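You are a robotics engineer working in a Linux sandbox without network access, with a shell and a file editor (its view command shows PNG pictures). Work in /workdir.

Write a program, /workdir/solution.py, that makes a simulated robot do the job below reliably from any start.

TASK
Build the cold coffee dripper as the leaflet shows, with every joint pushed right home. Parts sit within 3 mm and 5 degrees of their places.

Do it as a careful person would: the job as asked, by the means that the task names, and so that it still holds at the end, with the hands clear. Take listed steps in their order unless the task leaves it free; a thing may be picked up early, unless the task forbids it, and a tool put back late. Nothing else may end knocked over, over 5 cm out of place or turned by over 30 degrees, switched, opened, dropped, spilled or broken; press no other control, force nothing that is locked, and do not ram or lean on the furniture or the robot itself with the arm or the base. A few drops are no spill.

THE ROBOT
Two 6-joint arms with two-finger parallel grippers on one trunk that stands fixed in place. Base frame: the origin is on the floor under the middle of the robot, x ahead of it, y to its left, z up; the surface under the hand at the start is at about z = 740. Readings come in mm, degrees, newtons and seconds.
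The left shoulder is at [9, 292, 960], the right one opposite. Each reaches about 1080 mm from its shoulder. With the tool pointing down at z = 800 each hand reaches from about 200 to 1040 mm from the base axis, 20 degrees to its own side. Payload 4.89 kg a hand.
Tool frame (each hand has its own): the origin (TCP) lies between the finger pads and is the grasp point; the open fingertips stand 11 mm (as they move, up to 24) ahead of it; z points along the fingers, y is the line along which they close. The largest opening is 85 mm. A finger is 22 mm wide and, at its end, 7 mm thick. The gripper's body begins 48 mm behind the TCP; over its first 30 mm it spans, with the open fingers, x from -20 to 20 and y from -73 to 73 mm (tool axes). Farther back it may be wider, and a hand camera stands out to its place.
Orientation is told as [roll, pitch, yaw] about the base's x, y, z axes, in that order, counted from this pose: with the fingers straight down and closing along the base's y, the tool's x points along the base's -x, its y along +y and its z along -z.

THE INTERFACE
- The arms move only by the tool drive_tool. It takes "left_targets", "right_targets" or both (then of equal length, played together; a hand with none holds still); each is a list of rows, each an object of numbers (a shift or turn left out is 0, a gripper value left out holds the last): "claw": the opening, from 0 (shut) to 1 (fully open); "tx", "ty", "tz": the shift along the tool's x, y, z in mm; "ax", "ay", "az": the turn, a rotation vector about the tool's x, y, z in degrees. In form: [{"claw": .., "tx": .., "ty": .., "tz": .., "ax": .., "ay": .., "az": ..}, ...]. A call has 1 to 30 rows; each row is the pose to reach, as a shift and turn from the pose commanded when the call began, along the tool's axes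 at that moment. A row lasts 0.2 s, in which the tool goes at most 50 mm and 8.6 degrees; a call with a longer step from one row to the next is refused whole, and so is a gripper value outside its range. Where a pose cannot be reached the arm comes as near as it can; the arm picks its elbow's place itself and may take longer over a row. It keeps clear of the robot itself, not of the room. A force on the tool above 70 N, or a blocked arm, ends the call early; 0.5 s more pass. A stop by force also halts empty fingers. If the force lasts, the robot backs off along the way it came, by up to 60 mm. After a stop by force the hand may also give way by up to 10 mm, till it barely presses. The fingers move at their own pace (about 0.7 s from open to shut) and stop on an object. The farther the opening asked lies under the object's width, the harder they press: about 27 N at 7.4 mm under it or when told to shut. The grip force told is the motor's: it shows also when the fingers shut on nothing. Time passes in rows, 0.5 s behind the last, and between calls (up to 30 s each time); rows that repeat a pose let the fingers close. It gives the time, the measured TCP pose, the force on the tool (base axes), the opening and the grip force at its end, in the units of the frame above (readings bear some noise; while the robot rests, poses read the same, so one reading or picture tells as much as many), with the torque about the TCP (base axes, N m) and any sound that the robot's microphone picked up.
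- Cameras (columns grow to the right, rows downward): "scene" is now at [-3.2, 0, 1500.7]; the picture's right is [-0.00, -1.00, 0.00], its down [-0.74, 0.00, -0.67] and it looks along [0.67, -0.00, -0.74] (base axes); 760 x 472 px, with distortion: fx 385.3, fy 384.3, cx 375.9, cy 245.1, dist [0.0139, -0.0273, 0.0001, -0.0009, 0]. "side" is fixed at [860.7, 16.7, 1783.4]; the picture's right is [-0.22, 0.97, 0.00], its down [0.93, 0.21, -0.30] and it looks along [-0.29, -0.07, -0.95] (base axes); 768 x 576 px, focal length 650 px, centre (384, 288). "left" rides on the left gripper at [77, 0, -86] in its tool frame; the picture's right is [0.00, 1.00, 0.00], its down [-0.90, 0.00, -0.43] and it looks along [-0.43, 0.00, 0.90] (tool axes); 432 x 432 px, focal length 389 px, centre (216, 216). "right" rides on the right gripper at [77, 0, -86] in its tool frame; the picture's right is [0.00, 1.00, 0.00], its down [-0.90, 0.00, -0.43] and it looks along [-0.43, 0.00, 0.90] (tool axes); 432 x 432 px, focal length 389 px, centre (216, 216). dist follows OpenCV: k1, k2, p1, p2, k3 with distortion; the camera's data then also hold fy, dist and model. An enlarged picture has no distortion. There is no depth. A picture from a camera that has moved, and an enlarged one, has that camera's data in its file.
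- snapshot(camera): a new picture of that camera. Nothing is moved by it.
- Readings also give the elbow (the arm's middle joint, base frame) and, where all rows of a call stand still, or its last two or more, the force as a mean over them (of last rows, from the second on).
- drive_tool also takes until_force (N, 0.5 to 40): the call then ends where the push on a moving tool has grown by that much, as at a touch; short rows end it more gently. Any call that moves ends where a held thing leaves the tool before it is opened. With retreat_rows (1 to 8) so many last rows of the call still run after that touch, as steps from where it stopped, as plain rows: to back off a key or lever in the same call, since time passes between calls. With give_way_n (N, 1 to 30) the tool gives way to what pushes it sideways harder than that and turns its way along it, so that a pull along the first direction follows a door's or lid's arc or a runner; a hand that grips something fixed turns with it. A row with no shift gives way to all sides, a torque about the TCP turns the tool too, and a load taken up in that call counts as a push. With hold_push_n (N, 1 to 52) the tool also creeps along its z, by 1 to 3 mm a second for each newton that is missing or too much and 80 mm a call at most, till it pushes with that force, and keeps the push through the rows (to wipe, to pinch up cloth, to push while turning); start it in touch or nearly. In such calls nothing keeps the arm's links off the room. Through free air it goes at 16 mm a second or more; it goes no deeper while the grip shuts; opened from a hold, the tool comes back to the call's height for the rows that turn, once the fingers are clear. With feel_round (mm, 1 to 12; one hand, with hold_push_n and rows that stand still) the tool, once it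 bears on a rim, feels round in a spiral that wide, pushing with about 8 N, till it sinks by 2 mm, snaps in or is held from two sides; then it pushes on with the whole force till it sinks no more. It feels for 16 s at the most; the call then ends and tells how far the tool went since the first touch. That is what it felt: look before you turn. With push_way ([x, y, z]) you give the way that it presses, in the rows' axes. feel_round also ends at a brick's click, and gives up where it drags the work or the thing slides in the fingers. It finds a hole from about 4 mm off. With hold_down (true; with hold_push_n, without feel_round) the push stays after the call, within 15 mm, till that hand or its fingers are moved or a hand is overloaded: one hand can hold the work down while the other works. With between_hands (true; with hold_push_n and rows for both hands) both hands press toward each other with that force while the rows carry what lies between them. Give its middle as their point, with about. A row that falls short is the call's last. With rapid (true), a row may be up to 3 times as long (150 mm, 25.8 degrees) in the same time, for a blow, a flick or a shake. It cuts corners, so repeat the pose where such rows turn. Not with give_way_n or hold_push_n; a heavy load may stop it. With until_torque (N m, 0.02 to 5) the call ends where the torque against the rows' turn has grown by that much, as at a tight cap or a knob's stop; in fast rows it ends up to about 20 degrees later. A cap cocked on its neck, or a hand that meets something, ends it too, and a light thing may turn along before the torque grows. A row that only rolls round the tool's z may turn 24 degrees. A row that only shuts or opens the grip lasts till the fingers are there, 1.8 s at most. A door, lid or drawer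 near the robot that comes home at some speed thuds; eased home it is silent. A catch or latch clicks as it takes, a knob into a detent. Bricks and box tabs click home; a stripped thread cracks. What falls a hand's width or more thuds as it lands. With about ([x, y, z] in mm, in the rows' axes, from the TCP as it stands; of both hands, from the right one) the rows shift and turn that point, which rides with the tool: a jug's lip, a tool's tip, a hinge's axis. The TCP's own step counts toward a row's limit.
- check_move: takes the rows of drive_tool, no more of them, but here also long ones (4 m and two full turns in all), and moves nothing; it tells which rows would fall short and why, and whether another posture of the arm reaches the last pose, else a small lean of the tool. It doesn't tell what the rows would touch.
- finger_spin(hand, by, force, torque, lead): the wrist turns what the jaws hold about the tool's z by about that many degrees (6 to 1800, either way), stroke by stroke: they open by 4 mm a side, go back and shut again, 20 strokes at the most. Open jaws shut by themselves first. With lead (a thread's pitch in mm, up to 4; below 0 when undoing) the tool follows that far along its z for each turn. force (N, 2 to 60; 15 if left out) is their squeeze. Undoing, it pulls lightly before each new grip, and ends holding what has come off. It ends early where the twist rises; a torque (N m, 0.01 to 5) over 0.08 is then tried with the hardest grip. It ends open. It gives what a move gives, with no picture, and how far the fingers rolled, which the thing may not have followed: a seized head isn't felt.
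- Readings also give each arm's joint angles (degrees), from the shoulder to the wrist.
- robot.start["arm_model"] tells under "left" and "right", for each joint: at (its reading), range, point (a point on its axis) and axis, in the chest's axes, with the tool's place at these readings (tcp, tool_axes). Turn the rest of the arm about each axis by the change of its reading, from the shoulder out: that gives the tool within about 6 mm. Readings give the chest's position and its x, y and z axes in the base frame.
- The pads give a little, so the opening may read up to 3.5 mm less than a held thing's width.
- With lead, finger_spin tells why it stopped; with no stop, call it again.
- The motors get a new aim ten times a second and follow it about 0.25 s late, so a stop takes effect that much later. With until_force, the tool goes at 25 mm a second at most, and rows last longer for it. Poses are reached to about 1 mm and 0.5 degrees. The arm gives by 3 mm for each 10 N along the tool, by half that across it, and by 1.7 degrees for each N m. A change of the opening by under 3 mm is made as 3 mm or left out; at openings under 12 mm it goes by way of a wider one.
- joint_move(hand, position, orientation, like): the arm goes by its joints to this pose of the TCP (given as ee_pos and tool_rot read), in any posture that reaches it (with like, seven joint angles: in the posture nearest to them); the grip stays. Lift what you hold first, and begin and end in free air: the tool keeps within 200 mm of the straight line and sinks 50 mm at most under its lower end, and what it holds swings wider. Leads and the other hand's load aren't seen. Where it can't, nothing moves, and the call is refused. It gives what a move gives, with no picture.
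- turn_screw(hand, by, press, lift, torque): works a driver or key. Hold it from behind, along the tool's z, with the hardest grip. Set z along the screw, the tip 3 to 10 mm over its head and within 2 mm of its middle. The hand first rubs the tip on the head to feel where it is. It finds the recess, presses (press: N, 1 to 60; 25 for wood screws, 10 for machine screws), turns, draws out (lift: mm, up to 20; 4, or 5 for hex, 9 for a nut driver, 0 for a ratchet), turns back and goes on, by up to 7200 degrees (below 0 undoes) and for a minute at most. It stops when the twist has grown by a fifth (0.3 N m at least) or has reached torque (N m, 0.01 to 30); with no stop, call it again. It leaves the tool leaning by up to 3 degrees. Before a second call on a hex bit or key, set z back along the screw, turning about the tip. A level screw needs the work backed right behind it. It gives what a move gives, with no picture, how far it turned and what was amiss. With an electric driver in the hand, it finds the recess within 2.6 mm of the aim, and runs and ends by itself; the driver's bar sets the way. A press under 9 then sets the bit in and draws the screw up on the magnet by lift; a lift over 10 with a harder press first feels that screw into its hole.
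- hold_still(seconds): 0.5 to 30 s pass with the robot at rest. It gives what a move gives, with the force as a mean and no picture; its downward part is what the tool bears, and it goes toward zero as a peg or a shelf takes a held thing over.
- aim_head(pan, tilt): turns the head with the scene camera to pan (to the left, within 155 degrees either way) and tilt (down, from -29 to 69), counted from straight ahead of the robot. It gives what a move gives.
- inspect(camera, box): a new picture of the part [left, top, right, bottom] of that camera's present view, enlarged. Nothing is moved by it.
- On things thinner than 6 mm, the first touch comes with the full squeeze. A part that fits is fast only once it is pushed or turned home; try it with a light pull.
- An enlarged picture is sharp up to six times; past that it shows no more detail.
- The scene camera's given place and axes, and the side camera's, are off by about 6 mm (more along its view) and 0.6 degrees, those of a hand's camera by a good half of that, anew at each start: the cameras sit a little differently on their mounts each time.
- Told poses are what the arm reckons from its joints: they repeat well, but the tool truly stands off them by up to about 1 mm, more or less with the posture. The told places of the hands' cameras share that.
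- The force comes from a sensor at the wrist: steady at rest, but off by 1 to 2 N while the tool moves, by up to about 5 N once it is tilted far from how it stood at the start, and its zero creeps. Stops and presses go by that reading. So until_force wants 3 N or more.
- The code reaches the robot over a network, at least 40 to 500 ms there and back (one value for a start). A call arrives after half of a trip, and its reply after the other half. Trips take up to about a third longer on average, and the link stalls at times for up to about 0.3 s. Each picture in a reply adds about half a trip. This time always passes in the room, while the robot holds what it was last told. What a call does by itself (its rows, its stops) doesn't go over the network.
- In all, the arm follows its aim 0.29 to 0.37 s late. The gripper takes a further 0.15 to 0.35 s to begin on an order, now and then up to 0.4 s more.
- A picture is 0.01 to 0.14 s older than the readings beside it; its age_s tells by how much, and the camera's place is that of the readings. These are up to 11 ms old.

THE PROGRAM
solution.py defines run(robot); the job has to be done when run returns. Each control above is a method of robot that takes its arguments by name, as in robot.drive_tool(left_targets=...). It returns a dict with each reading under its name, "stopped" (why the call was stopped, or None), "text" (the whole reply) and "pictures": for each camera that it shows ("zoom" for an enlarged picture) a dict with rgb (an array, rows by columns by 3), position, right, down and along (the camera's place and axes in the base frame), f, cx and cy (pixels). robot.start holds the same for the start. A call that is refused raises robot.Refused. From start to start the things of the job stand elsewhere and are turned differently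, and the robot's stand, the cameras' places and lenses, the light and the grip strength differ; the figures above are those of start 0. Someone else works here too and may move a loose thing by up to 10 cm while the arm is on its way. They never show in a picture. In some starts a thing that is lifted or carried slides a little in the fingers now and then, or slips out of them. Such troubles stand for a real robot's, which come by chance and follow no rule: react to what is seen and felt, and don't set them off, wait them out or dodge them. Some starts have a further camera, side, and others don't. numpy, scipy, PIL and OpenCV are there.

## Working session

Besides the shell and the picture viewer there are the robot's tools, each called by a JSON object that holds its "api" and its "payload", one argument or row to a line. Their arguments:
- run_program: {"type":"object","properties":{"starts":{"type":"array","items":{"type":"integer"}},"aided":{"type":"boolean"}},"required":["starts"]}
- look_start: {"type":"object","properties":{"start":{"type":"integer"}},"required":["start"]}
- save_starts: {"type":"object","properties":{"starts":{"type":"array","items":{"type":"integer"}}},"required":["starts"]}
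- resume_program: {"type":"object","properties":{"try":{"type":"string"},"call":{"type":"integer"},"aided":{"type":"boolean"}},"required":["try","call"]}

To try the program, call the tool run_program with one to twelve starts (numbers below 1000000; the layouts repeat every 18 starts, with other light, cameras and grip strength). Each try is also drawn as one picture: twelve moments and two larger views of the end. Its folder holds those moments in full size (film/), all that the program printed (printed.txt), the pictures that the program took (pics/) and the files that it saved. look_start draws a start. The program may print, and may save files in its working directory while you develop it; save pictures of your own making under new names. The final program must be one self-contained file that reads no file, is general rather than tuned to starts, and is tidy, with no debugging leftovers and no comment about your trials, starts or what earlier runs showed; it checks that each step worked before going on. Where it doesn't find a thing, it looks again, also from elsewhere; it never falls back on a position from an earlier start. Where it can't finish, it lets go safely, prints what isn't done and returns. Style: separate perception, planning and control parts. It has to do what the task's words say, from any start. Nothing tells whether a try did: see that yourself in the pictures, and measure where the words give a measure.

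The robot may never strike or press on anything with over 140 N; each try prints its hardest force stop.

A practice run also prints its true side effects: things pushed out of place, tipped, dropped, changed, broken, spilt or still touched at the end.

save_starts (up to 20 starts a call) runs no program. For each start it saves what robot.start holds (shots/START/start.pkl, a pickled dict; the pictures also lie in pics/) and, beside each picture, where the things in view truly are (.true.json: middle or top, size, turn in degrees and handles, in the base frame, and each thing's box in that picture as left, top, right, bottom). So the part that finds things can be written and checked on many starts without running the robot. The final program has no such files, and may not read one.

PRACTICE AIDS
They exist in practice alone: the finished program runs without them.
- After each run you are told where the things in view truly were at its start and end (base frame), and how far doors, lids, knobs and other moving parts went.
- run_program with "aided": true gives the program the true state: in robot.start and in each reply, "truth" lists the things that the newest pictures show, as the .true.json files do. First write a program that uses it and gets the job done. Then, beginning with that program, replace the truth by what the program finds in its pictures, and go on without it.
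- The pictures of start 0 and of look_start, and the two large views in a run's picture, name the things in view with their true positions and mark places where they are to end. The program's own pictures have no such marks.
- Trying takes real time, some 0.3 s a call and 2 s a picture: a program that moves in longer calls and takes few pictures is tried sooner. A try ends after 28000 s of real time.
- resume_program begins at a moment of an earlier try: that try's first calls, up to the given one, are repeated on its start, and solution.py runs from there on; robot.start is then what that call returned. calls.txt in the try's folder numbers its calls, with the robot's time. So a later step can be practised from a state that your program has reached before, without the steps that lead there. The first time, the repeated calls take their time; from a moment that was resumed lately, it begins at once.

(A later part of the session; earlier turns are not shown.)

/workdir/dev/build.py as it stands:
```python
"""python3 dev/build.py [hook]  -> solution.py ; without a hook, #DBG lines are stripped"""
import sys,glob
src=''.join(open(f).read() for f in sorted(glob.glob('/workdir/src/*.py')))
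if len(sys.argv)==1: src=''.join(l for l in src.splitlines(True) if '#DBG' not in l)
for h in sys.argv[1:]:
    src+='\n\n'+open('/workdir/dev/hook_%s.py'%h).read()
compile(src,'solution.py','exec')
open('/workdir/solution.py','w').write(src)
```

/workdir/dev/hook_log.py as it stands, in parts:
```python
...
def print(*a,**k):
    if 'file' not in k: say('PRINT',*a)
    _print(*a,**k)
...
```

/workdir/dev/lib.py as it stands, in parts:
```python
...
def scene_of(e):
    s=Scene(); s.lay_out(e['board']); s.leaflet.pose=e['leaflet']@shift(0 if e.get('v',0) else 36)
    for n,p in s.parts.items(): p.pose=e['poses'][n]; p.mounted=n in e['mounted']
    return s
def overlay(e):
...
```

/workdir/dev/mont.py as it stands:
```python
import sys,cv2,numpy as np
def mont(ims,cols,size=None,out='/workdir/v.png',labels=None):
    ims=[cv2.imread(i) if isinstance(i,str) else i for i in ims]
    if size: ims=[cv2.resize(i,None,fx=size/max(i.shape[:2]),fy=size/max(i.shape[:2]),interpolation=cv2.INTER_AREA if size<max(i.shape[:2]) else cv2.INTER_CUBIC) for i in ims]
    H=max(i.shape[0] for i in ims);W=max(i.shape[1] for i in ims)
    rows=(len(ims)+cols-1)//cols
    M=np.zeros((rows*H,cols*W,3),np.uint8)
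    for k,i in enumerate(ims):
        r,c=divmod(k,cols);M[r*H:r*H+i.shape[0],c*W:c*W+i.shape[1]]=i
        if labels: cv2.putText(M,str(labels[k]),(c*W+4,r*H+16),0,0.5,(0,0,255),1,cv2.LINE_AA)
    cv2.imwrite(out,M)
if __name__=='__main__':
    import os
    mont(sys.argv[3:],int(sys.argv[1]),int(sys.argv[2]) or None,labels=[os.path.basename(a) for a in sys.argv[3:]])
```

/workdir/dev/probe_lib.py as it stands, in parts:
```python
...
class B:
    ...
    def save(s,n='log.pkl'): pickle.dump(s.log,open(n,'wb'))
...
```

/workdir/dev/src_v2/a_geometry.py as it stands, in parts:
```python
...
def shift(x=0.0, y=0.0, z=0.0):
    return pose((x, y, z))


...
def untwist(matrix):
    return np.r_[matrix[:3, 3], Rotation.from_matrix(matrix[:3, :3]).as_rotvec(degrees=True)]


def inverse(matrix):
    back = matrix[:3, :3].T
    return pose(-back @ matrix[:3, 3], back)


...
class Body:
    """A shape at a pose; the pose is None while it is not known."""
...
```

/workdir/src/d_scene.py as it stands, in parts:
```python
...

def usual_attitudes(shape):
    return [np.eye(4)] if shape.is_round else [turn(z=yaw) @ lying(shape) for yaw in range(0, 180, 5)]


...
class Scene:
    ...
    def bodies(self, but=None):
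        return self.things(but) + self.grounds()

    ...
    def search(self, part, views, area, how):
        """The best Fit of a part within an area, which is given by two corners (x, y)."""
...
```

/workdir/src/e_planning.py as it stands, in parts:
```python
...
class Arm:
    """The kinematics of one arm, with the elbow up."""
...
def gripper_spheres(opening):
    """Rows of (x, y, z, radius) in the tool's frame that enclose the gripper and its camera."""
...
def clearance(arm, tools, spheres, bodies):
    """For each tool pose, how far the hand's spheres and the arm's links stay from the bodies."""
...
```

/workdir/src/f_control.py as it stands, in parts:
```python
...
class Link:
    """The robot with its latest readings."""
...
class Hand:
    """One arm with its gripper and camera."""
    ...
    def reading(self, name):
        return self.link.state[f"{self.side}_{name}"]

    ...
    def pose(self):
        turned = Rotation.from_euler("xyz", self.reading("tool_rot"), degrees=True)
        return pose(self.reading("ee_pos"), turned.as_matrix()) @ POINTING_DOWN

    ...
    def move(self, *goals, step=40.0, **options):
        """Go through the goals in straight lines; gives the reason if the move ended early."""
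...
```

{"api": "run_program", "payload": {
  "starts": [3,6,9,15,16,17],
  "aided": true
}}

```text
start 3: the program ran to its end; ended at 1746 s after 705 calls; force stops 0; side effects: none; picture: runs/015_start3/film.png
truly, at the start (base frame, mm): dripper base middle [649.0, -4.0, 761.0], turned -94.0 degrees; coffee beaker middle [626.0, 193.0, 786.0], turned -16.0 degrees; tall upright middle [635.0, 248.0, 807.0], turned -94.0 degrees; tall upright middle [639.0, 318.0, 807.0], turned -94.0 degrees; wide plank middle [783.0, 142.0, 756.0], turned -74.0 degrees; short upright middle [604.0, -251.0, 801.0], turned -94.0 degrees; short upright middle [600.0, -321.0, 801.0], turned -94.0 degrees; narrow plank middle [786.0, -72.0, 756.0], turned 146.0 degrees; filter cup middle [546.0, 279.0, 782.0], turned 29.0 degrees; drip spreader middle [815.0, -235.0, 762.0], turned 127.0 degrees; drip tank middle [811.0, -320.0, 792.0], turned 2.0 degrees; drip tank lid middle [503.0, -124.0, 761.0], turned -144.0 degrees; coffee dripper parts board middle [679.0, -6.0, 756.0], turned -94.0 degrees
truly, at the end (base frame, mm): dripper base middle [649.0, -4.0, 761.0], turned -94.0 degrees; coffee beaker middle [621.0, 151.0, 786.0], turned -20.0 degrees; tall upright middle [619.0, 249.0, 768.0], turned -11.0 degrees; tall upright middle [639.0, 318.0, 807.0], turned -94.0 degrees; wide plank middle [784.0, 144.0, 756.0], turned -75.0 degrees; short upright middle [604.0, -251.0, 801.0], turned -94.0 degrees; short upright middle [641.0, -380.0, 758.0], turned 86.0 degrees; narrow plank middle [786.0, -72.0, 756.0], turned 146.0 degrees; filter cup middle [552.0, 292.0, 782.0], turned 25.0 degrees; drip spreader middle [772.0, -167.0, 762.0],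 turned -159.0 degrees; drip tank middle [673.0, -211.0, 779.0], turned -153.0 degrees; drip tank lid middle [490.0, -112.0, 759.0], turned -140.0 degrees; coffee dripper parts board middle [679.0, -6.0, 756.0], turned -94.0 degrees; coffee dripper leaflet middle [982.0, 29.0, 873.0], turned -91.0 degrees
Trouble with right tall upright: it has been moved.
Trouble with right tall upright: it is nowhere to be seen.
Trouble with right tall upright: it has been moved.
Trouble with tank: the fingers did not get to it.
Trouble with tank: the fingers did not get to it.

start 6: the program ran to its end; ended at 1176 s after 531 calls; force stops 0; side effects: none; picture: runs/015_start6/film.png
truly, at the start (base frame, mm): dripper base middle [485.0, -97.0, 761.0], turned -87.0 degrees; coffee beaker middle [396.0, 58.0, 786.0], turned -81.0 degrees; tall upright middle [443.0, 151.0, 807.0], turned -87.0 degrees; tall upright middle [440.0, 221.0, 807.0], turned -87.0 degrees; wide plank middle [620.0, 27.0, 756.0], turned -92.0 degrees; short upright middle [466.0, -348.0, 801.0], turned -87.0 degrees; short upright middle [469.0, -418.0, 801.0], turned -87.0 degrees; narrow plank middle [474.0, -251.0, 756.0], turned 178.0 degrees; filter cup middle [521.0, 182.0, 782.0], turned -12.0 degrees; drip spreader middle [682.0, -431.0, 762.0], turned 146.0 degrees; drip tank middle [401.0, -348.0, 792.0], turned -88.0 degrees; drip tank lid middle [367.0, -105.0, 763.0], turned -2.0 degrees; coffee dripper parts board middle [515.0, -96.0, 756.0], turned -87.0 degrees; coffee dripper leaflet middle [844.0, -19.0, 873.0], turned -100.0 degrees
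truly, at the end (base frame, mm): dripper base middle [485.0, -97.0, 761.0], turned -87.0 degrees; coffee beaker middle [415.0, 63.0, 786.0], turned -79.0 degrees; tall upright middle [443.0, 151.0, 807.0], turned -87.0 degrees; tall upright middle [323.0, 185.0, 750.0], turned 3.0 degrees; wide plank middle [620.0, 27.0, 756.0], turned -92.0 degrees; short upright middle [466.0, -348.0, 801.0], turned -87.0 degrees; short upright middle [405.0, -542.0, 745.0], turned 123.0 degrees; narrow plank middle [481.0, -252.0, 756.0], turned 177.0 degrees; filter cup middle [638.0, -274.0, 776.0], turned -29.0 degrees; drip spreader middle [673.0, -433.0, 762.0], turned 148.0 degrees; drip tank middle [378.0, -404.0, 779.0], turned -7.0 degrees; drip tank lid middle [388.0, -106.0, 763.0], turned -3.0 degrees; coffee dripper parts board middle [515.0, -96.0, 756.0], turned -87.0 degrees

start 9: the program ran to its end; ended at 1512 s after 584 calls; force stops 0; side effects: none; picture: runs/015_start9/film.png
truly, at the start (base frame, mm): dripper base middle [640.0, 64.0, 761.0], turned -88.0 degrees; coffee beaker middle [543.0, 246.0, 786.0], turned 79.0 degrees; tall upright middle [601.0, 313.0, 807.0], turned -88.0 degrees; tall upright middle [599.0, 383.0, 807.0], turned -88.0 degrees; wide plank middle [761.0, 169.0, 756.0], turned -88.0 degrees; short upright middle [618.0, -186.0, 801.0], turned -88.0 degrees; short upright middle [620.0, -256.0, 801.0], turned -88.0 degrees; narrow plank middle [506.0, -75.0, 754.0], turned -87.0 degrees; filter cup middle [708.0, 389.0, 782.0], turned 163.0 degrees; drip spreader middle [796.0, -174.0, 762.0], turned 59.0 degrees; drip tank middle [653.0, -123.0, 778.0], turned -113.0 degrees; drip tank lid middle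 [789.0, 2.0, 763.0], turned -109.0 degrees; coffee dripper parts board middle [669.0, 65.0, 756.0], turned -88.0 degrees
truly, at the end (base frame, mm): dripper base middle [639.0, 64.0, 761.0], turned -88.0 degrees; coffee beaker middle [543.0, 246.0, 786.0], turned 79.0 degrees; tall upright middle [678.0, 345.0, 770.0], turned 155.0 degrees; tall upright middle [657.0, 444.0, 755.0], turned 95.0 degrees; wide plank middle [745.0, 181.0, 756.0], turned -86.0 degrees; short upright middle [770.0, -97.0, 755.0], turned 172.0 degrees; short upright middle [611.0, -274.0, 767.0], turned 92.0 degrees; narrow plank middle [506.0, -75.0, 754.0], turned -87.0 degrees; filter cup middle [686.0, 404.0, 775.0], turned 119.0 degrees; drip spreader middle [791.0, -183.0, 762.0], turned 57.0 degrees; drip tank middle [683.0, -71.0, 779.0], turned -130.0 degrees; drip tank lid middle [789.0, 2.0, 763.0], turned -109.0 degrees; coffee dripper parts board middle [669.0, 65.0, 756.0], turned -88.0 degrees; coffee dripper leaflet middle [990.0, 56.0, 873.0], turned -99.0 degrees
Trouble with spreader: it has been moved.
Trouble with right tall upright: the fingers missed it.
Trouble with right tall upright: the fingers did not get to it.
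Trouble with right tall upright: the fingers did not get to it.

start 15: the program ran to its end; ended at 1645 s after 691 calls; force stops 0; side effects: cd tank on the floor; picture: runs/015_start15/film.png
truly, at the start (base frame, mm): dripper base middle [545.0, -40.0, 761.0], turned -90.0 degrees; coffee beaker middle [416.0, 67.0, 786.0], turned 12.0 degrees; tall upright middle [515.0, 210.0, 807.0], turned -90.0 degrees; tall upright middle [515.0, 280.0, 807.0], turned -90.0 degrees; wide plank middle [696.0, -83.0, 756.0], turned 66.0 degrees; short upright middle [515.0, -290.0, 801.0], turned -90.0 degrees; short upright middle [515.0, -360.0, 801.0], turned -90.0 degrees; narrow plank middle [405.0, -74.0, 754.0], turned 92.0 degrees; filter cup middle [522.0, 338.0, 782.0], turned 75.0 degrees; drip spreader middle [650.0, -345.0, 762.0], turned 158.0 degrees; drip tank middle [441.0, -376.0, 792.0], turned 154.0 degrees; drip tank lid middle [564.0, -192.0, 763.0], turned 147.0 degrees; coffee dripper parts board middle [575.0, -40.0, 756.0], turned -90.0 degrees; coffee dripper leaflet middle [884.0, -48.0, 873.0], turned -90.0 degrees
truly, at the end (base frame, mm): dripper base middle [545.0, -40.0, 761.0], turned -90.0 degrees; coffee beaker middle [402.0, 52.0, 784.0], turned 12.0 degrees; tall upright middle [669.0, 129.0, 755.0], turned 1.0 degrees; tall upright middle [458.0, 333.0, 759.0], turned 90.0 degrees; wide plank middle [696.0, -83.0, 756.0], turned 65.0 degrees; short upright middle [581.0, -312.0, 763.0], turned 163.0 degrees; short upright middle [515.0, -360.0, 801.0], turned -90.0 degrees; narrow plank middle [408.0, -64.0, 754.0], turned 90.0 degrees; filter cup middle [534.0, 426.0, 766.0], turned -2.0 degrees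; drip spreader middle [650.0, -345.0, 762.0], turned 158.0 degrees; drip tank middle [64.0, -890.0, 46.0], turned 154.0 degrees; drip tank lid middle [484.0, -184.0, 763.0], turned 153.0 degrees
Trouble with lid: the fingers missed it.
Trouble with tank: it is nowhere to be seen.
Trouble with tank: it is nowhere to be seen.
Trouble with tank: it is nowhere to be seen.

start 16: the program ran to its end; ended at 1993 s after 816 calls; force stops 0; side effects: cd jug on the floor; picture: runs/015_start16/film.png
truly, at the start (base frame, mm): dripper base middle [546.0, 14.0, 761.0], turned -89.0 degrees; coffee beaker middle [402.0, 98.0, 784.0], turned 37.0 degrees; tall upright middle [514.0, 264.0, 807.0], turned -89.0 degrees; tall upright middle [513.0, 334.0, 807.0], turned -89.0 degrees; wide plank middle [715.0, 141.0, 756.0], turned 94.0 degrees; short upright middle [518.0, -236.0, 801.0], turned -89.0 degrees; short upright middle [519.0, -306.0, 801.0], turned -89.0 degrees; narrow plank middle [656.0, -91.0, 756.0], turned -77.0 degrees; filter cup middle [451.0, 398.0, 782.0], turned 151.0 degrees; drip spreader middle [610.0, -259.0, 762.0], turned -16.0 degrees; drip tank middle [707.0, -234.0, 792.0], turned 92.0 degrees; drip tank lid middle [408.0, -126.0, 761.0], turned -93.0 degrees; coffee dripper parts board middle [576.0, 14.0, 756.0], turned -89.0 degrees; coffee dripper leaflet middle [891.0, 9.0, 873.0], turned -89.0 degrees
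truly, at the end (base frame, mm): dripper base middle [546.0, 14.0, 761.0], turned -89.0 degrees; coffee beaker middle [562.0, 546.0, 28.0], turned -170.0 degrees; tall upright middle [590.0, 213.0, 755.0], turned -122.0 degrees; tall upright middle [540.0, 424.0, 752.0], turned -89.0 degrees; wide plank middle [719.0, 149.0, 756.0], turned 94.0 degrees; short upright middle [565.0, -342.0, 763.0], turned 98.0 degrees; short upright middle [428.0, -358.0, 755.0], turned -163.0 degrees; narrow plank middle [642.0, -98.0, 756.0], turned -76.0 degrees; filter cup middle [643.0, 639.0, 765.0], turned 20.0 degrees; drip spreader middle [610.0, -259.0, 762.0], turned -16.0 degrees; drip tank middle [707.0, -234.0, 792.0], turned 92.0 degrees; drip tank lid middle [787.0, -57.0, 53.0], turned -7.0 degrees; coffee dripper parts board middle [576.0, 14.0, 756.0], turned -89.0 degrees; coffee dripper leaflet middle [891.0, 9.0, 873.0], turned -89.0 degrees
Trouble with lid: it is nowhere to be seen.
Trouble with lid: it is nowhere to be seen.
Trouble with lid: it is nowhere to be seen.
Trouble with beaker: it is nowhere to be seen.
Trouble with beaker: it is nowhere to be seen.
Trouble with beaker: it is nowhere to be seen.

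start 17: the program ran to its end; ended at 1907 s after 649 calls; force stops 0; side effects: cd tall0 on the floor; picture: runs/015_start17/film.png
truly, at the start (base frame, mm): dripper base middle [531.0, 44.0, 761.0], turned -90.0 degrees; coffee beaker middle [414.0, 254.0, 786.0], turned 74.0 degrees; tall upright middle [504.0, 294.0, 807.0], turned -90.0 degrees; tall upright middle [504.0, 364.0, 807.0], turned -90.0 degrees; wide plank middle [693.0, 113.0, 756.0], turned -80.0 degrees; short upright middle [499.0, -206.0, 801.0], turned -90.0 degrees; short upright middle [499.0, -276.0, 801.0], turned -90.0 degrees; narrow plank middle [704.0, -51.0, 756.0], turned 87.0 degrees; filter cup middle [640.0, 360.0, 782.0], turned -11.0 degrees; drip spreader middle [717.0, -191.0, 762.0], turned 164.0 degrees; drip tank middle [543.0, -146.0, 778.0], turned -113.0 degrees; drip tank lid middle [437.0, -135.0, 763.0], turned -141.0 degrees; coffee dripper leaflet middle [892.0, 162.0, 873.0], turned -89.0 degrees; coffee dripper parts board middle [561.0, 44.0, 756.0], turned -90.0 degrees
truly, at the end (base frame, mm): dripper base middle [531.0, 44.0, 761.0], turned -90.0 degrees; coffee beaker middle [414.0, 254.0, 786.0], turned 74.0 degrees; tall upright middle [-359.0, 276.0, 5.0], turned 166.0 degrees; tall upright middle [594.0, 324.0, 772.0], turned -23.0 degrees; wide plank middle [687.0, 122.0, 756.0], turned -80.0 degrees; short upright middle [429.0, -232.0, 755.0], turned -5.0 degrees; short upright middle [499.0, -276.0, 801.0], turned -90.0 degrees; narrow plank middle [704.0, -51.0, 756.0], turned 87.0 degrees; filter cup middle [670.0, 350.0, 778.0], turned 50.0 degrees; drip spreader middle [754.0, -175.0, 752.0], turned 164.0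 degrees; drip tank middle [551.0, -151.0, 779.0], turned -118.0 degrees; drip tank lid middle [435.0, -122.0, 763.0], turned -140.0 degrees; coffee dripper parts board middle [561.0, 44.0, 756.0], turned -90.0 degrees
Trouble with right tall upright: it has been moved.
Trouble with right tall upright: it has been moved.
Trouble with right tall upright: it is nowhere to be seen.
```

```bash
cd /workdir && for k in 3 6 9 15 16 17; do echo == $k $(tail -1 runs/015_start$k/log.txt | cut -c1-40); grep -E "DROP|DETOUR|FAKE|PRINT|slip" runs/015_start$k/log.txt | sed -E 's/^ *([0-9]+)\.[0-9] c[0-9]+ /\1 /; s/ \[.*//; s/PRINT Trouble with [a-z ]*:/!/; s/FAKE //' | tr '\n' ';' | sed 's/;\([0-9]* DROP\)/\n\1/g' | cut -c1-230; echo; done
```

```text
== 3 1746.3 c705 END cpu 667.146834698
172 DROP filter cup up 92;243 GOT filter cup
274 DROP right tall upright up 49;453 DETOUR right tall upright;471 ! it has been moved.;763 ! it is nowhere to be seen.;943 DETOUR right tall upright;959 ! it has been moved.;959 FAILED right tall upright gave up on right tall up
1024 DROP tank up 40;1108 DETOUR tank;1166 ! the fingers did not get to it.;1192 ! the fingers did not get to it.;1218 GOT tank
1257 DROP spreader up 77;1323 DETOUR spreader;1390 GOT spreader
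1425 DROP lid up 42;1498 GOT lid
1533 DROP right short upright up 81;1609 GOT right short upright
1649 DROP wide plank up 76;1735 GOT wide plank;

== 6 1175.6 c531 END cpu 196.79803618
175 DROP beaker up 70;239 GOT beaker
284 DROP spreader up 85;347 GOT spreader
391 DROP right short upright up 47;468 GOT right short upright
505 DROP narrow plank up 89;576 GOT narrow plank
615 DROP left tall upright up 76;692 GOT left tall upright
732 DROP tank up 49;828 GOT tank
871 DROP filter cup up 70;940 DETOUR filter cup;1033 GOT filter cup
1077 DROP lid up 57;1164 GOT lid;

== 9 1511.8 c584 END cpu 717.554257434
174 DROP filter cup up 88;270 GOT filter cup
315 DROP spreader up 58;392 DETOUR spreader;416 ! it has been moved.;556 GOT spreader
597 DROP left short upright up 53;672 DETOUR left short upright;748 GOT left short upright
805 DROP tank up 75;905 GOT tank
945 DROP right short upright up 80;1035 GOT right short upright
1081 DROP left tall upright up 86;1178 GOT left tall upright
1222 DROP right tall upright up 91;1322 ! the fingers missed it.;1349 ! the fingers did not get to it.;1372 ! the fingers did not get to it.;1372 FAILED right tall upright gave up on right tall upright
1402 DROP wide plank up 66;1499 GOT wide plank;

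== 15 1644.9 c691 END cpu 626.320268938
163 DROP lid up 93;229 ! the fingers missed it.;299 GOT lid
335 DROP left short upright up 48;403 GOT left short upright
437 DROP narrow plank up 63;506 GOT narrow plank
542 DROP tank up 42;708 ! it is nowhere to be seen.;878 ! it is nowhere to be seen.;1047 ! it is nowhere to be seen.;1047 FAILED tank gave up on tank
1089 DROP left tall upright up 68;1182 GOT left tall upright
1223 DROP right tall upright up 67;1301 DETOUR right tall upright;1371 GOT right tall upright
1410 DROP beaker up 43;1505 GOT beaker
1543 DROP filter cup up 46;1633 GOT filter cup;

== 16 1993.0 c816 END cpu 1023.379439744
173 DROP right tall upright up 75;229 DETOUR right tall upright;293 GOT right tall upright
334 DROP right short upright up 72;405 GOT right short upright
447 DROP wide plank up 95;530 GOT wide plank
571 DROP lid up 92;731 ! it is nowhere to be seen.;892 ! it is nowhere to be seen.;1048 ! it is nowhere to be seen.;1048 FAILED lid gave up on lid
1075 DROP left tall upright up 59;1170 GOT left tall upright
1214 DROP narrow plank up 46;1307 GOT narrow plank
1345 DROP left short upright up 93;1431 GOT left short upright
1472 DROP beaker up 75;1643 ! it is nowhere to be seen.;1819 ! it is nowhere to be seen.;1993 ! it is nowhere to be seen.;1993 FAILED beaker gave up on beaker;

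== 17 1907.2 c649 END cpu 1167.995784921
193 DROP right tall upright up 49;368 ! it has been moved.;379 DETOUR right tall upright;408 ! it has been moved.;710 ! it is nowhere to be seen.;710 FAILED right tall upright gave up on right tall upright
748 DROP left tall upright up 59;961 GOT left tall upright
1006 DROP filter cup up 42;1095 GOT filter cup
1143 DROP wide plank up 72;1230 GOT wide plank
1277 DROP spreader up 88;1359 GOT spreader
1404 DROP lid up 40;1480 GOT lid
1526 DROP left short upright up 84;1632 GOT left short upright
1682 DROP tank up 38;1892 GOT tank;
```

```bash
cd /workdir && f(){ awk -v a=$2 -v b=$3 '$1>=a && $1<=b' runs/015_start$1/log.txt | grep -v "find check" | sed -E 's/ c[0-9]+ / /; s/right tall upright/RTU/; s/_attitudes//' | cut -c1-150; }; echo ==3; f 3 274 480; echo ==9; f 9 1222 1375; echo ==17; f 17 193 415
```

```text
==3
 274.4 DROP RTU up 49 [  0.1 -11.2]
 318.0 survey 
 318.0 find usual RTU 0.33 at [621.7 243.8 756. ] tilt 93.3 err [  2.7 -11.2 -37. ] true tilt 42
 318.0 find all RTU 0.36 at [595.8 234.6 809.7] tilt 83.4 err [-23.2 -20.4  16.7] true tilt 42
 416.6 survey 
 416.6 find usual RTU 0.36 at [649.5 255.2 756.7] tilt 89.9 err [ 30.5   0.2 -36.3] true tilt 42
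 416.6 find all RTU 0.58 at [885.9 -75.  785.9] tilt 107.7 err [ 266.9 -330.    -7.1] true tilt 42
 453.7 measure RTU 0.62 at [873.5 -76.4 769.5] tilt 92.2 err [ 254.5 -331.4  -23.5] true tilt 42 moved [ -1.9   2.2 -31.1]
 453.7 stuck RTU
 453.7 DETOUR RTU
 453.7 plan RTU R cost 8.0 lean 90 w 10 tooltilt 27 open 37
 471.3 recheck RTU 0.33 at [871.7 -76.4 769.5] tilt 92.2 err [ 252.7 -331.4  -23.5] true tilt 42 moved [-1.7  0.  -0. ]
 471.3 PRINT Trouble with RTU: it has been moved.
==9
1222.0 DROP RTU up 91 [-1.7 10.9]
1257.2 survey 
1257.2 find usual RTU 0.63 at [659.8 444.5 755.4] tilt 89.9 err [-1.2  0.5  0.4] true tilt 90
1257.2 find usual filter cup 0.30 at [ 871.5 -118.7  775.4] tilt 2.4 err [ 162.5 -528.7   -1.6] true tilt 79
1257.2 find all left tall upright 0.72 at [685.  366.9 785.3] tilt 68.9 err [-1.  -0.1  2.3] true tilt 69
1257.2 find all filter cup 0.49 at [ 471.1 -104.7  775.3] tilt 121.2 err [-237.9 -514.7   -1.7] true tilt 79
1299.5 measure RTU 0.92 at [660.8 443.7 755.1] tilt 90.0 err [-0.2 -0.3  0.1] true tilt 90 moved [ 0.4  0.1 -0.2]
1299.5 plan RTU L cost 8.5 lean 45 w 56 tooltilt 45 open 83
1308.3 recheck RTU 0.83 at [661.  443.8 755.4] tilt 90.2 err [ 0.  -0.2  0.4] true tilt 90 moved [0.2 0.2 0.2]
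1316.8 gripped RTU 14.8 36.6 [ 3.   3.7 37.6]
1322.1 PRINT Trouble with RTU: the fingers missed it.
1332.4 measure RTU 0.89 at [658.1 442.9 755. ] tilt 89.9 err [ 0.1 -0.1 -0. ] true tilt 90 moved [-5.1  3.1 -0.8]
1332.4 plan RTU L cost 19.5 lean 45 w 56 tooltilt 45 open 68
1339.7 recheck RTU 0.82 at [658.2 442.5 755.5] tilt 90.1 err [ 0.2 -0.5  0.5] true tilt 90 moved [ 0.1 -0.3  0.2]
1349.0 PRINT Trouble with RTU: the fingers did not get to it.
1359.5 measure RTU 0.90 at [657.1 443.4 755.1] tilt 90.1 err [ 0.1 -0.6  0.1] true tilt 90 moved [-0.7  0.2 -0.4]
1359.5 plan RTU L cost 29.1 lean 45 w 56 tooltilt 45 open 83
1366.4 recheck RTU 0.86 at [657.5 443.2 755.5] tilt 90.3 err [ 0.5 -0.8  0.5] true tilt 90 moved [ 0.3 -0.2  0.2]
1372.9 PRINT Trouble with RTU: the fingers did not get to it.
1372.9 FAKE FAILED RTU gave up on right tall upright
==17
 193.9 DROP RTU up 49 [-16.7  11. ]
 197.3 SOUND ['heard: thud']
 235.3 survey 
 235.3 find usual RTU 0.41 at [ 520.1 -137.4  752.5] tilt 87.9 err [  16.1 -501.4  -54.5] true tilt 0
 235.3 find all RTU 0.59 at [ 514.9 -136.4  785.8] tilt 125.4 err [  10.9 -500.4  -21.2] true tilt 0
 235.3 find all tank 0.44 at [ 501.9 -131.5  796. ] tilt 39.4 err [-41.1  14.5  18. ] true tilt 90
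 274.9 measure RTU 0.44 at [ 550.7 -149.7  776. ] tilt 107.5 err [  46.7 -513.7  -31. ] true tilt 0 moved [ 29.7  -7.9 -25.2]
 274.9 find usual RTU 0.41 at [ 588.1 -165.4  755.6] tilt 93.6 err [  84.1 -529.4  -51.4] true tilt 0
 274.9 find all RTU 0.57 at [ 491.6 -129.5  820.9] tilt 7.0 err [ -12.4 -493.5   13.9] true tilt 0
 274.9 find all tank 0.44 at [ 501.9 -131.5  796. ] tilt 39.4 err [-41.1  14.5  18. ] true tilt 90
 312.7 measure RTU 0.49 at [ 515.5 -177.3  793.2] tilt 101.7 err [  11.5 -541.3  -13.8] true tilt 0 moved [ -5.2 -99.6  38.6]
 312.7 find usual RTU 0.41 at [ 588.1 -165.4  755.6] tilt 93.6 err [  84.1 -529.4  -51.4] true tilt 0
 312.7 find all RTU 0.51 at [ 517.9 -169.5  804.7] tilt 77.5 err [  13.9 -533.5   -2.3] true tilt 0
 312.7 find all tank 0.44 at [ 501.9 -131.5  796. ] tilt 39.4 err [-41.1  14.5  18. ] true tilt 90
 351.4 measure RTU 0.57 at [ 565.3 -161.6  789.8] tilt 83.8 err [  61.3 -525.6  -17.2] true tilt 0 moved [22.3 81.  -8.9]
 351.4 plan RTU R cost 9.1 lean 45 w 56 tooltilt 53 open 83
 368.1 recheck RTU 0.28 at [ 563.8 -161.5  789.8] tilt 83.8 err [  59.8 -525.5  -17.2] true tilt 0 moved [-1.5 -0.   0. ]
 368.1 PRINT Trouble with RTU: it has been moved.
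 379.0 measure RTU 0.58 at [ 521.2 -166.7  773.4] tilt 98.6 err [  17.2 -530.7  -33.6] true tilt 0 moved [-15.9 -80.4  -2.1]
 379.0 stuck RTU
 379.0 DETOUR RTU
 379.0 plan RTU L cost 6.4 lean 90 w 10 tooltilt 9 open 37
 408.1 recheck RTU 0.35 at [ 521.3 -166.5  773.4] tilt 98.6 err [  17.3 -530.5  -33.6] true tilt 0 moved [0.1 0.2 0. ]
 408.1 PRINT Trouble with RTU: it has been moved.
```

```bash
cd /workdir && cat > dev/t24.py <<'E'
"""t24.py RUN start:t0:t1 ... : overlays of measure/recheck views"""
exec(open('/workdir/dev/lib.py').read())
ims=[];lab=[]
for a in sys.argv[2:]:
    k,t0,t1=map(int,a.split(':')); L=pickle.load(open(f'/workdir/runs/{sys.argv[1]}_start{k}/log.pkl','rb'))
    for e in L:
        if t0<=e['t']<=t1 and e['kind'] in os.environ.get('KINDS','measure,recheck').split(',') and 'views' in e:
            o=overlay(e); ims+=o; lab+=[f"{k} {e['t']:.0f} {e['kind']} {e['fits'][0][1]:.2f}"]*len(o)
mont(ims[:15],5,330,labels=lab[:15])
E
python3 dev/t24.py 015 3:430:475 9:1290:1350 17:340:410
```

```text
(no output)
```

View /workdir/v.png

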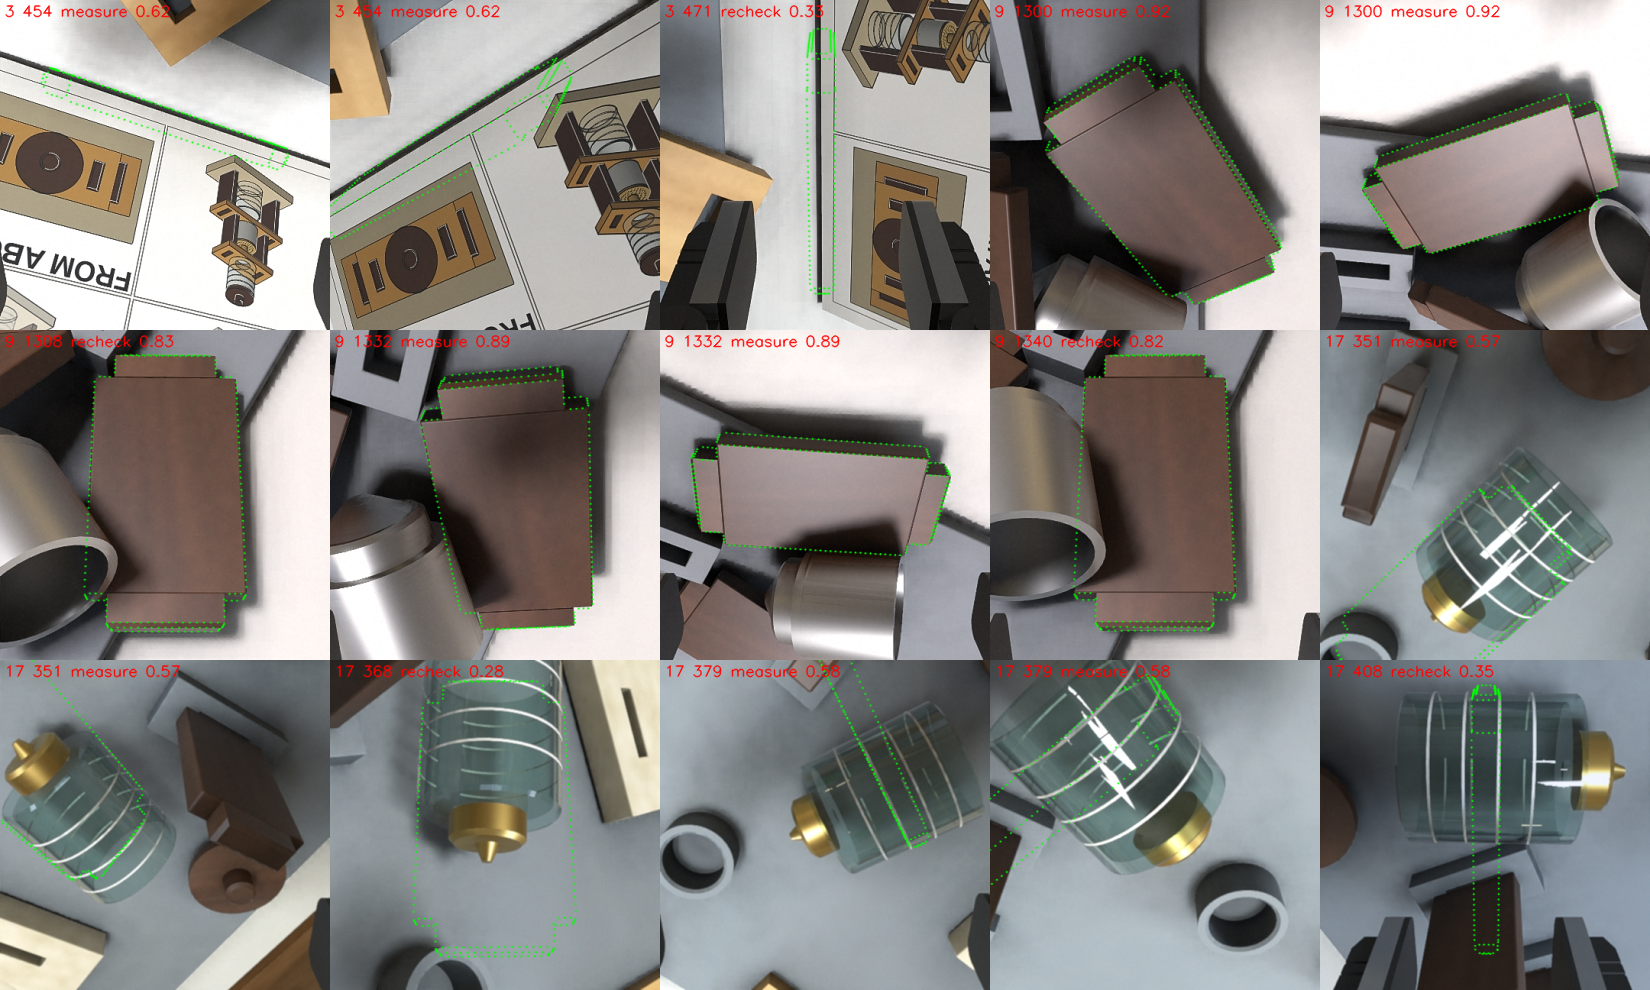

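```bash
cd /workdir && cat > dev/t25.py <<'E'
import re,glob,collections,numpy as np,sys
S=collections.defaultdict(list)
for f in glob.glob('runs/01[2-9]_*/log.txt'):
    for l in open(f):
        m=re.search(r' (measure|recheck|find check|find usual_attitudes|find all_attitudes) ([a-z ]+) (\d\.\d\d) at .* err \[(.*?)\]',l)
        if m:
            e=np.linalg.norm([float(x) for x in m.group(4).split()]); S[m.group(1),m.group(2).split()[-1],e<5].append(float(m.group(3)))
for kind in ('measure','recheck','find check','find usual_attitudes','find all_attitudes'):
    print(kind)
    for n in ('beaker','tank','cup','upright','plank','spreader','lid'):
        t,f=np.sort(S[kind,n,True]),np.sort(S[kind,n,False]); print(f'  {n:9s} true n={len(t)} low',t[:5],'med',np.median(t) if len(t) else '','| false n',len(f),'high',f[::-1][:5])
E
python3 dev/t25.py; f(){ awk -v a=$2 -v b=$3 '$1>=a && $1<=b' runs/015_start$1/log.txt | grep -v "find check" | sed -E 's/ c[0-9]+ / /; s/_attitudes//' | cut -c1-140; }; f 3 1100 1220 | grep -v "slide\|held"; f 9 385 420; f 15 205 232; python3 dev/t24.py 015 3:1150:1195 9:385:420 15:205:232
```

```text
measure
  beaker    true n=33 low [0.71 0.74 0.75 0.76 0.76] med 0.79 | false n 5 high [0.34 0.32 0.31 0.29 0.09]
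  tank      true n=19 low [0.76 0.8  0.8  0.8  0.82] med 0.84 | false n 4 high [0.64 0.36 0.36 0.34]
  cup       true n=20 low [0.73 0.73 0.74 0.77 0.78] med 0.885 | false n 0 high []
  upright   true n=105 low [0.46 0.77 0.78 0.78 0.78] med 0.91 | false n 36 high [0.69 0.63 0.62 0.6  0.58]
  plank     true n=30 low [0.89 0.89 0.9  0.91 0.93] med 0.98 | false n 0 high []
  spreader  true n=19 low [0.92 0.92 0.92 0.92 0.93] med 0.95 | false n 3 high [0.56 0.53 0.45]
  lid       true n=18 low [0.91 0.92 0.93 0.93 0.93] med 0.94 | false n 4 high [0.42 0.39 0.32 0.06]
recheck
  beaker    true n=33 low [0.6  0.74 0.75 0.77 0.78] med 0.84 | false n 0 high []
  tank      true n=19 low [0.76 0.77 0.78 0.81 0.82] med 0.86 | false n 1 high [0.53]
  cup       true n=20 low [0.69 0.73 0.78 0.79 0.8 ] med 0.86 | false n 0 high []
  upright   true n=80 low [0.45 0.74 0.75 0.8  0.8 ] med 0.89 | false n 4 high [0.38 0.35 0.33 0.28]
  plank     true n=30 low [0.93 0.95 0.95 0.96 0.96] med 0.965 | false n 0 high []
  spreader  true n=19 low [0.87 0.89 0.89 0.9  0.9 ] med 0.91 | false n 1 high [0.19]
  lid       true n=18 low [0.87 0.88 0.9  0.91 0.91] med 0.92 | false n 0 high []
find check
  beaker    true n=70 low [0.6  0.62 0.62 0.63 0.63] med 0.69 | false n 1 high [0.66]
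  tank      true n=87 low [0.62 0.62 0.63 0.64 0.64] med 0.72 | false n 7 high [0.5  0.5  0.5  0.48 0.47]
  cup       true n=94 low [0.55 0.55 0.56 0.56 0.56] med 0.82 | false n 11 high [0.5  0.42 0.41 0.33 0.28]
  upright   true n=452 low [0.66 0.68 0.69 0.71 0.71] med 0.86 | false n 3 high [0.43 0.35 0.25]
  plank     true n=221 low [0.7  0.71 0.71 0.72 0.72] med 0.93 | false n 0 high []
  spreader  true n=107 low [0.67 0.68 0.69 0.69 0.7 ] med 0.84 | false n 0 high []
  lid       true n=95 low [0.65 0.66 0.67 0.68 0.68] med 0.8 | false n 2 high [0.43 0.4 ]
find usual_attitudes
  beaker    true n=21 low [0.36 0.39 0.62 0.63 0.67] med 0.7 | false n 7 high [0.75 0.46 0.38 0.37 0.36]
  tank      true n=15 low [0.62 0.67 0.67 0.69 0.69] med 0.7 | false n 20 high [0.45 0.4  0.4  0.4  0.39]
  cup       true n=16 low [0.62 0.66 0.7  0.77 0.83] med 0.86 | false n 12 high [0.46 0.42 0.41 0.4  0.4 ]
  upright   true n=17 low [0.48 0.5  0.51 0.53 0.58] med 0.69 | false n 41 high [0.82 0.73 0.72 0.71 0.71]
  plank     true n=47 low [0.62 0.74 0.78 0.82 0.83] med 0.94 | false n 0 high []
  spreader  true n=25 low [0.75 0.79 0.8  0.8  0.82] med 0.84 | false n 3 high [0.5  0.43 0.43]
  lid       true n=25 low [0.63 0.73 0.77 0.79 0.79] med 0.84 | false n 9 high [0.44 0.44 0.42 0.41 0.41]
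find all_attitudes
  beaker    true n=12 low [0.61 0.62 0.62 0.62 0.63] med 0.6599999999999999 | false n 3 high [0.36 0.32 0.31]
  tank      true n=7 low [0.62 0.68 0.7  0.71 0.72] med 0.71 | false n 26 high [0.54 0.52 0.5  0.49 0.49]
  cup       true n=13 low [0.56 0.58 0.63 0.7  0.71] med 0.77 | false n 8 high [0.59 0.54 0.53 0.52 0.49]
  upright   true n=14 low [0.38 0.63 0.72 0.81 0.81] med 0.83 | false n 27 high [0.59 0.59 0.59 0.58 0.57]
  plank     true n=1 low [0.93] med 0.93 | false n 0 high []
  spreader  true n=0 low [] med  | false n 3 high [0.55 0.47 0.47]
  lid       true n=1 low [0.78] med 0.78 | false n 15 high [0.51 0.51 0.49 0.44 0.43]
1108.2 measure tank 0.86 at [ 909.7 -304.8  769.3] tilt 90.7 err [-0.3  0.2  0.3] true tilt 90 moved [ 0.3  0.7 -0.1]
1108.2 stuck tank
1108.2 DETOUR tank
1108.2 plan tank R cost 9.2 lean 90 w 58 tooltilt 1 open 85
1124.4 recheck tank 0.85 at [ 909.8 -304.7  769.4] tilt 91.0 err [-0.2  0.3  0.4] true tilt 90 moved [0.1 0.  0.1]
1131.5 gripped tank 57.1 39.3 [-0.6  0.2  0.8]
1143.4 opened at [ 687.7 -210.2  804.6] w 71.6 F [-0.2  0.1 -0.5] from 
1152.9 measure tank 0.83 at [ 669.9 -213.5  779. ] tilt 90.6 err [-0.1  0.5  0. ] true tilt 90 moved [ -9.7  -8.  -14.5]
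1152.9 plan tank R cost 8.2 lean 45 w 58 tooltilt 47 open 85
1159.6 recheck tank 0.85 at [ 669.9 -213.7  779.3] tilt 90.7 err [-0.1  0.3  0.3] true tilt 90 moved [ 0.  -0.2 -0. ]
1166.3 PRINT Trouble with tank: the fingers did not get to it.
1174.3 measure tank 0.82 at [ 669.7 -213.4  779.6] tilt 90.9 err [-0.3  0.6  0.6] true tilt 90 moved [-0.2  0.3  0.4]
1174.3 plan tank R cost 8.3 lean 45 w 58 tooltilt 48 open 85
1185.7 recheck tank 0.91 at [ 669.9 -213.6  779.2] tilt 90.0 err [-0.1  0.4  0.2] true tilt 90 moved [ 0.  -0.3 -1.1]
1192.4 PRINT Trouble with tank: the fingers did not get to it.
1203.1 measure tank 0.86 at [ 669.6 -213.3  779.1] tilt 90.5 err [-0.4  0.7  0.1] true tilt 90 moved [-0.1  0.3  0.3]
1203.1 plan tank R cost 11.2 lean 45 w 58 tooltilt 47 open 70
1209.8 recheck tank 0.86 at [ 669.8 -213.4  779.2] tilt 90.5 err [-0.2  0.6  0.2] true tilt 90 moved [-0.  -0.1 -0. ]
1216.7 gripped tank 56.7 39.5 [-1.4  1.9  1.9]
1218.6 FAKE GOT tank
 392.4 measure spreader 0.56 at [ 621.7 -114.7  794.4] tilt 102.4 err [-170.3   68.3   32.4] true tilt 0 moved [ 2.2 -6.4 -3.6]
 392.4 stuck spreader
 392.4 DETOUR spreader
 392.4 plan spreader R cost 9.7 lean 90 w 51 tooltilt 19 open 78
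 416.0 recheck spreader 0.19 at [ 621.6 -114.3  794.4] tilt 102.4 err [-170.4   68.7   32.4] true tilt 0 moved [-0.   0.4 -0. ]
 416.0 PRINT Trouble with spreader: it has been moved.
 209.8 measure lid 0.96 at [ 581.7 -188.4  763. ] tilt 0.2 err [ 0.7  0.6 -0. ] true tilt 0 moved [-0.2  0.4 -0.1]
 209.8 plan lid R cost 2.8 lean 0 w 18 tooltilt 0 open 45
 218.8 recheck lid 0.92 at [ 581.6 -188.4  763. ] tilt 0.2 err [ 0.6  0.6 -0. ] true tilt 0 moved [-0.1 -0.   0. ]
 225.2 gripped lid 0.0 15.4 [-0.5 -0.2  1. ]
 229.0 PRINT Trouble with lid: the fingers missed it.
```

View /workdir/v.png

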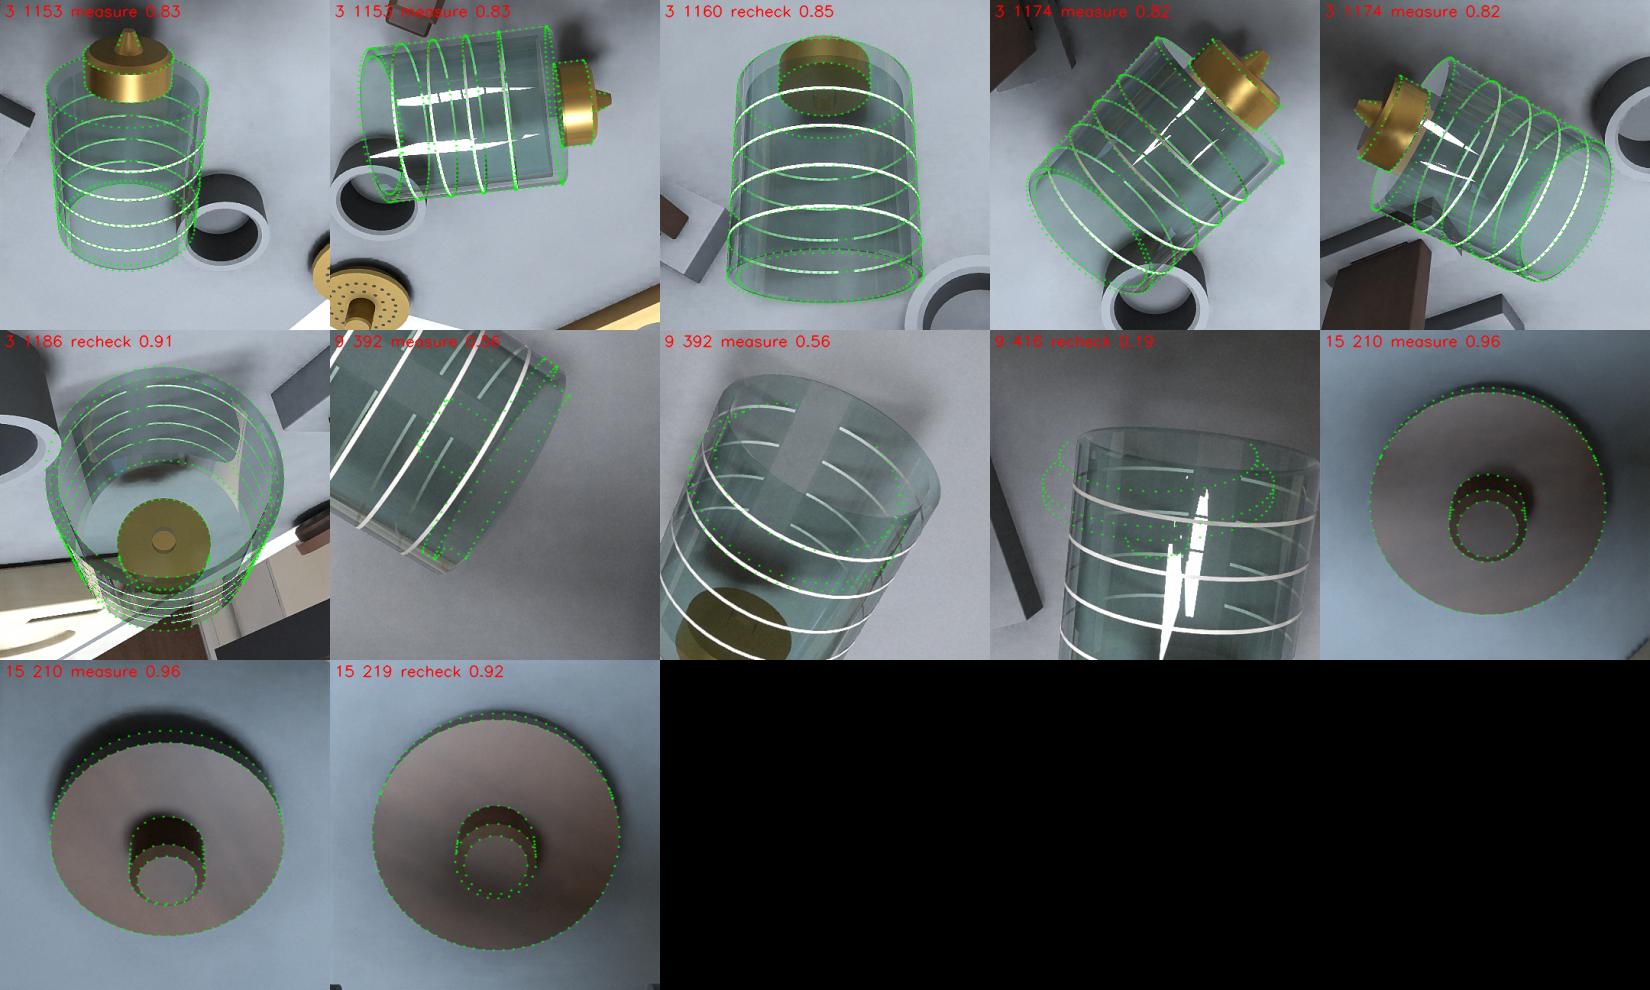

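```bash
cd /workdir && awk '$2>1158 && $2<1220' runs/015_start3/calls.txt | awk '{printf "%s %s %s; ",$1,$2,$4}'; echo; cat > dev/t26.py <<'E'
exec(open('/workdir/dev/lib.py').read())
L=pickle.load(open('/workdir/runs/015_start3/log.pkl','rb')); st=pickle.load(open('shots/3/start.pkl','rb')); arm=Arm('right',st)
for e in L:
    if e['kind']=='recheck' and 1150<e['t']<1215:
        s=scene_of(e); d=e['views'][0]; p=s.parts['tank']; sp=gripper_spheres(d['opening'])
        tools=np.array([d['tool']@shift(z=z) for z in (25,45,60,70,75)])
        print(e['t'],d['opening'],tools[-1][:3,3],tools[-1][:3,2])
        for b in s.bodies(but=p):
            c=clearance(arm,tools,sp,[b])
            if c.min()<15: print('  ',getattr(b,'name',type(b.shape).__name__),b.middle,c)
        print('  own',clearance(arm,tools,sp,[Body(p.shape,e['fits'][0][0])]))
E
python3 dev/t26.py
```

```text
422 1159.6 drive_tool; 423 1159.7 inspect; 424 1161.2 drive_tool; 425 1163.7 drive_tool; 426 1164.6 drive_tool; 427 1166.3 drive_tool; 428 1169.7 drive_tool; 429 1169.8 inspect; 430 1174.3 drive_tool; 431 1174.4 inspect; 432 1180.8 drive_tool; 433 1185.7 drive_tool; 434 1185.8 inspect; 435 1187.3 drive_tool; 436 1189.8 drive_tool; 437 1190.7 drive_tool; 438 1192.4 drive_tool; 439 1196.2 drive_tool; 440 1196.3 inspect; 441 1201.4 drive_tool; 442 1203.1 drive_tool; 443 1203.2 inspect; 444 1205.7 drive_tool; 445 1209.8 drive_tool; 446 1209.9 inspect; 447 1211.5 drive_tool; 448 1214.6 drive_tool; 449 1216.7 drive_tool; 450 1218.6 drive_tool; 451 1218.7 snapshot; 
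1159.6 85.0 [ 685.96 -241.96  784.1 ] [-0.49  0.55 -0.67]
   left short upright [ 603.6  -251.4   800.94] [41.92 28.36 19.37 14.05 11.22]
   Turned [ 732.53 -269.45  760.92] [19.09  9.65 10.19 10.47  9.34]
   Block [679.09  -5.55 744.92] [40.58 27.11 17.01 10.28  6.91]
  own [30.68 18.01 13.44 13.39 13.42]
1185.7 85.0 [ 686.  -242.5  783.8] [-0.49  0.55 -0.67]
   left short upright [ 603.6  -251.4   800.94] [42.29 28.6  19.44 14.12 11.46]
   Turned [ 732.53 -269.45  760.92] [18.79  9.17  9.69  9.97  8.98]
   Block [679.09  -5.55 744.92] [40.36 26.92 16.84 10.12  6.76]
  own [30.71 17.8  13.37 13.3  13.3 ]
1209.8 70.3 [ 682.58 -242.86  784.13] [-0.16  0.72 -0.68]
   left short upright [ 603.6  -251.4   800.94] [31.29 20.41 16.05 12.01 10.4 ]
   right short upright [ 599.33 -321.39  801.  ] [13.05 12.65  8.95  6.8   6.06]
   Block [ 603.42 -251.26  756.07] [42.55 25.43 14.06  7.11  3.93]
   Block [679.09  -5.55 744.92] [39.18 25.62 15.44  8.66  5.27]
  own [21.48  8.84  5.39  5.42  5.38]
```

```bash
cd /workdir && cat > dev/hook_exp.py <<'E'
from PIL import Image
np.set_printoptions(precision=1,suppress=True,linewidth=200)
def note(*a): pass
def run(robot):
    link=Link(robot); link.state['pictures']={'right':None}
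    link.state.setdefault('arm_model',{'right':{'point':[[60,-420,0]]}})
    h=Hand(link,'right'); p0=h.pose
    s=h.move(h.aim@shift(z=50),step=5,until_force=5)
    print(s,untwist(inverse(p0)@h.pose),h.reading('contact_force'),h.reading('wrist_torque'),h.pose[:3,3]); print(link.state['text'][-500:])
    Image.fromarray(robot.inspect(camera='scene',box=[420,120,546,198])['pictures']['zoom']['rgb']).save('k0.png')
    Image.fromarray(robot.snapshot(camera='right')['pictures']['right']['rgb']).save('k1.png')
E
python3 dev/build.py exp
```

```text
(no output)
```

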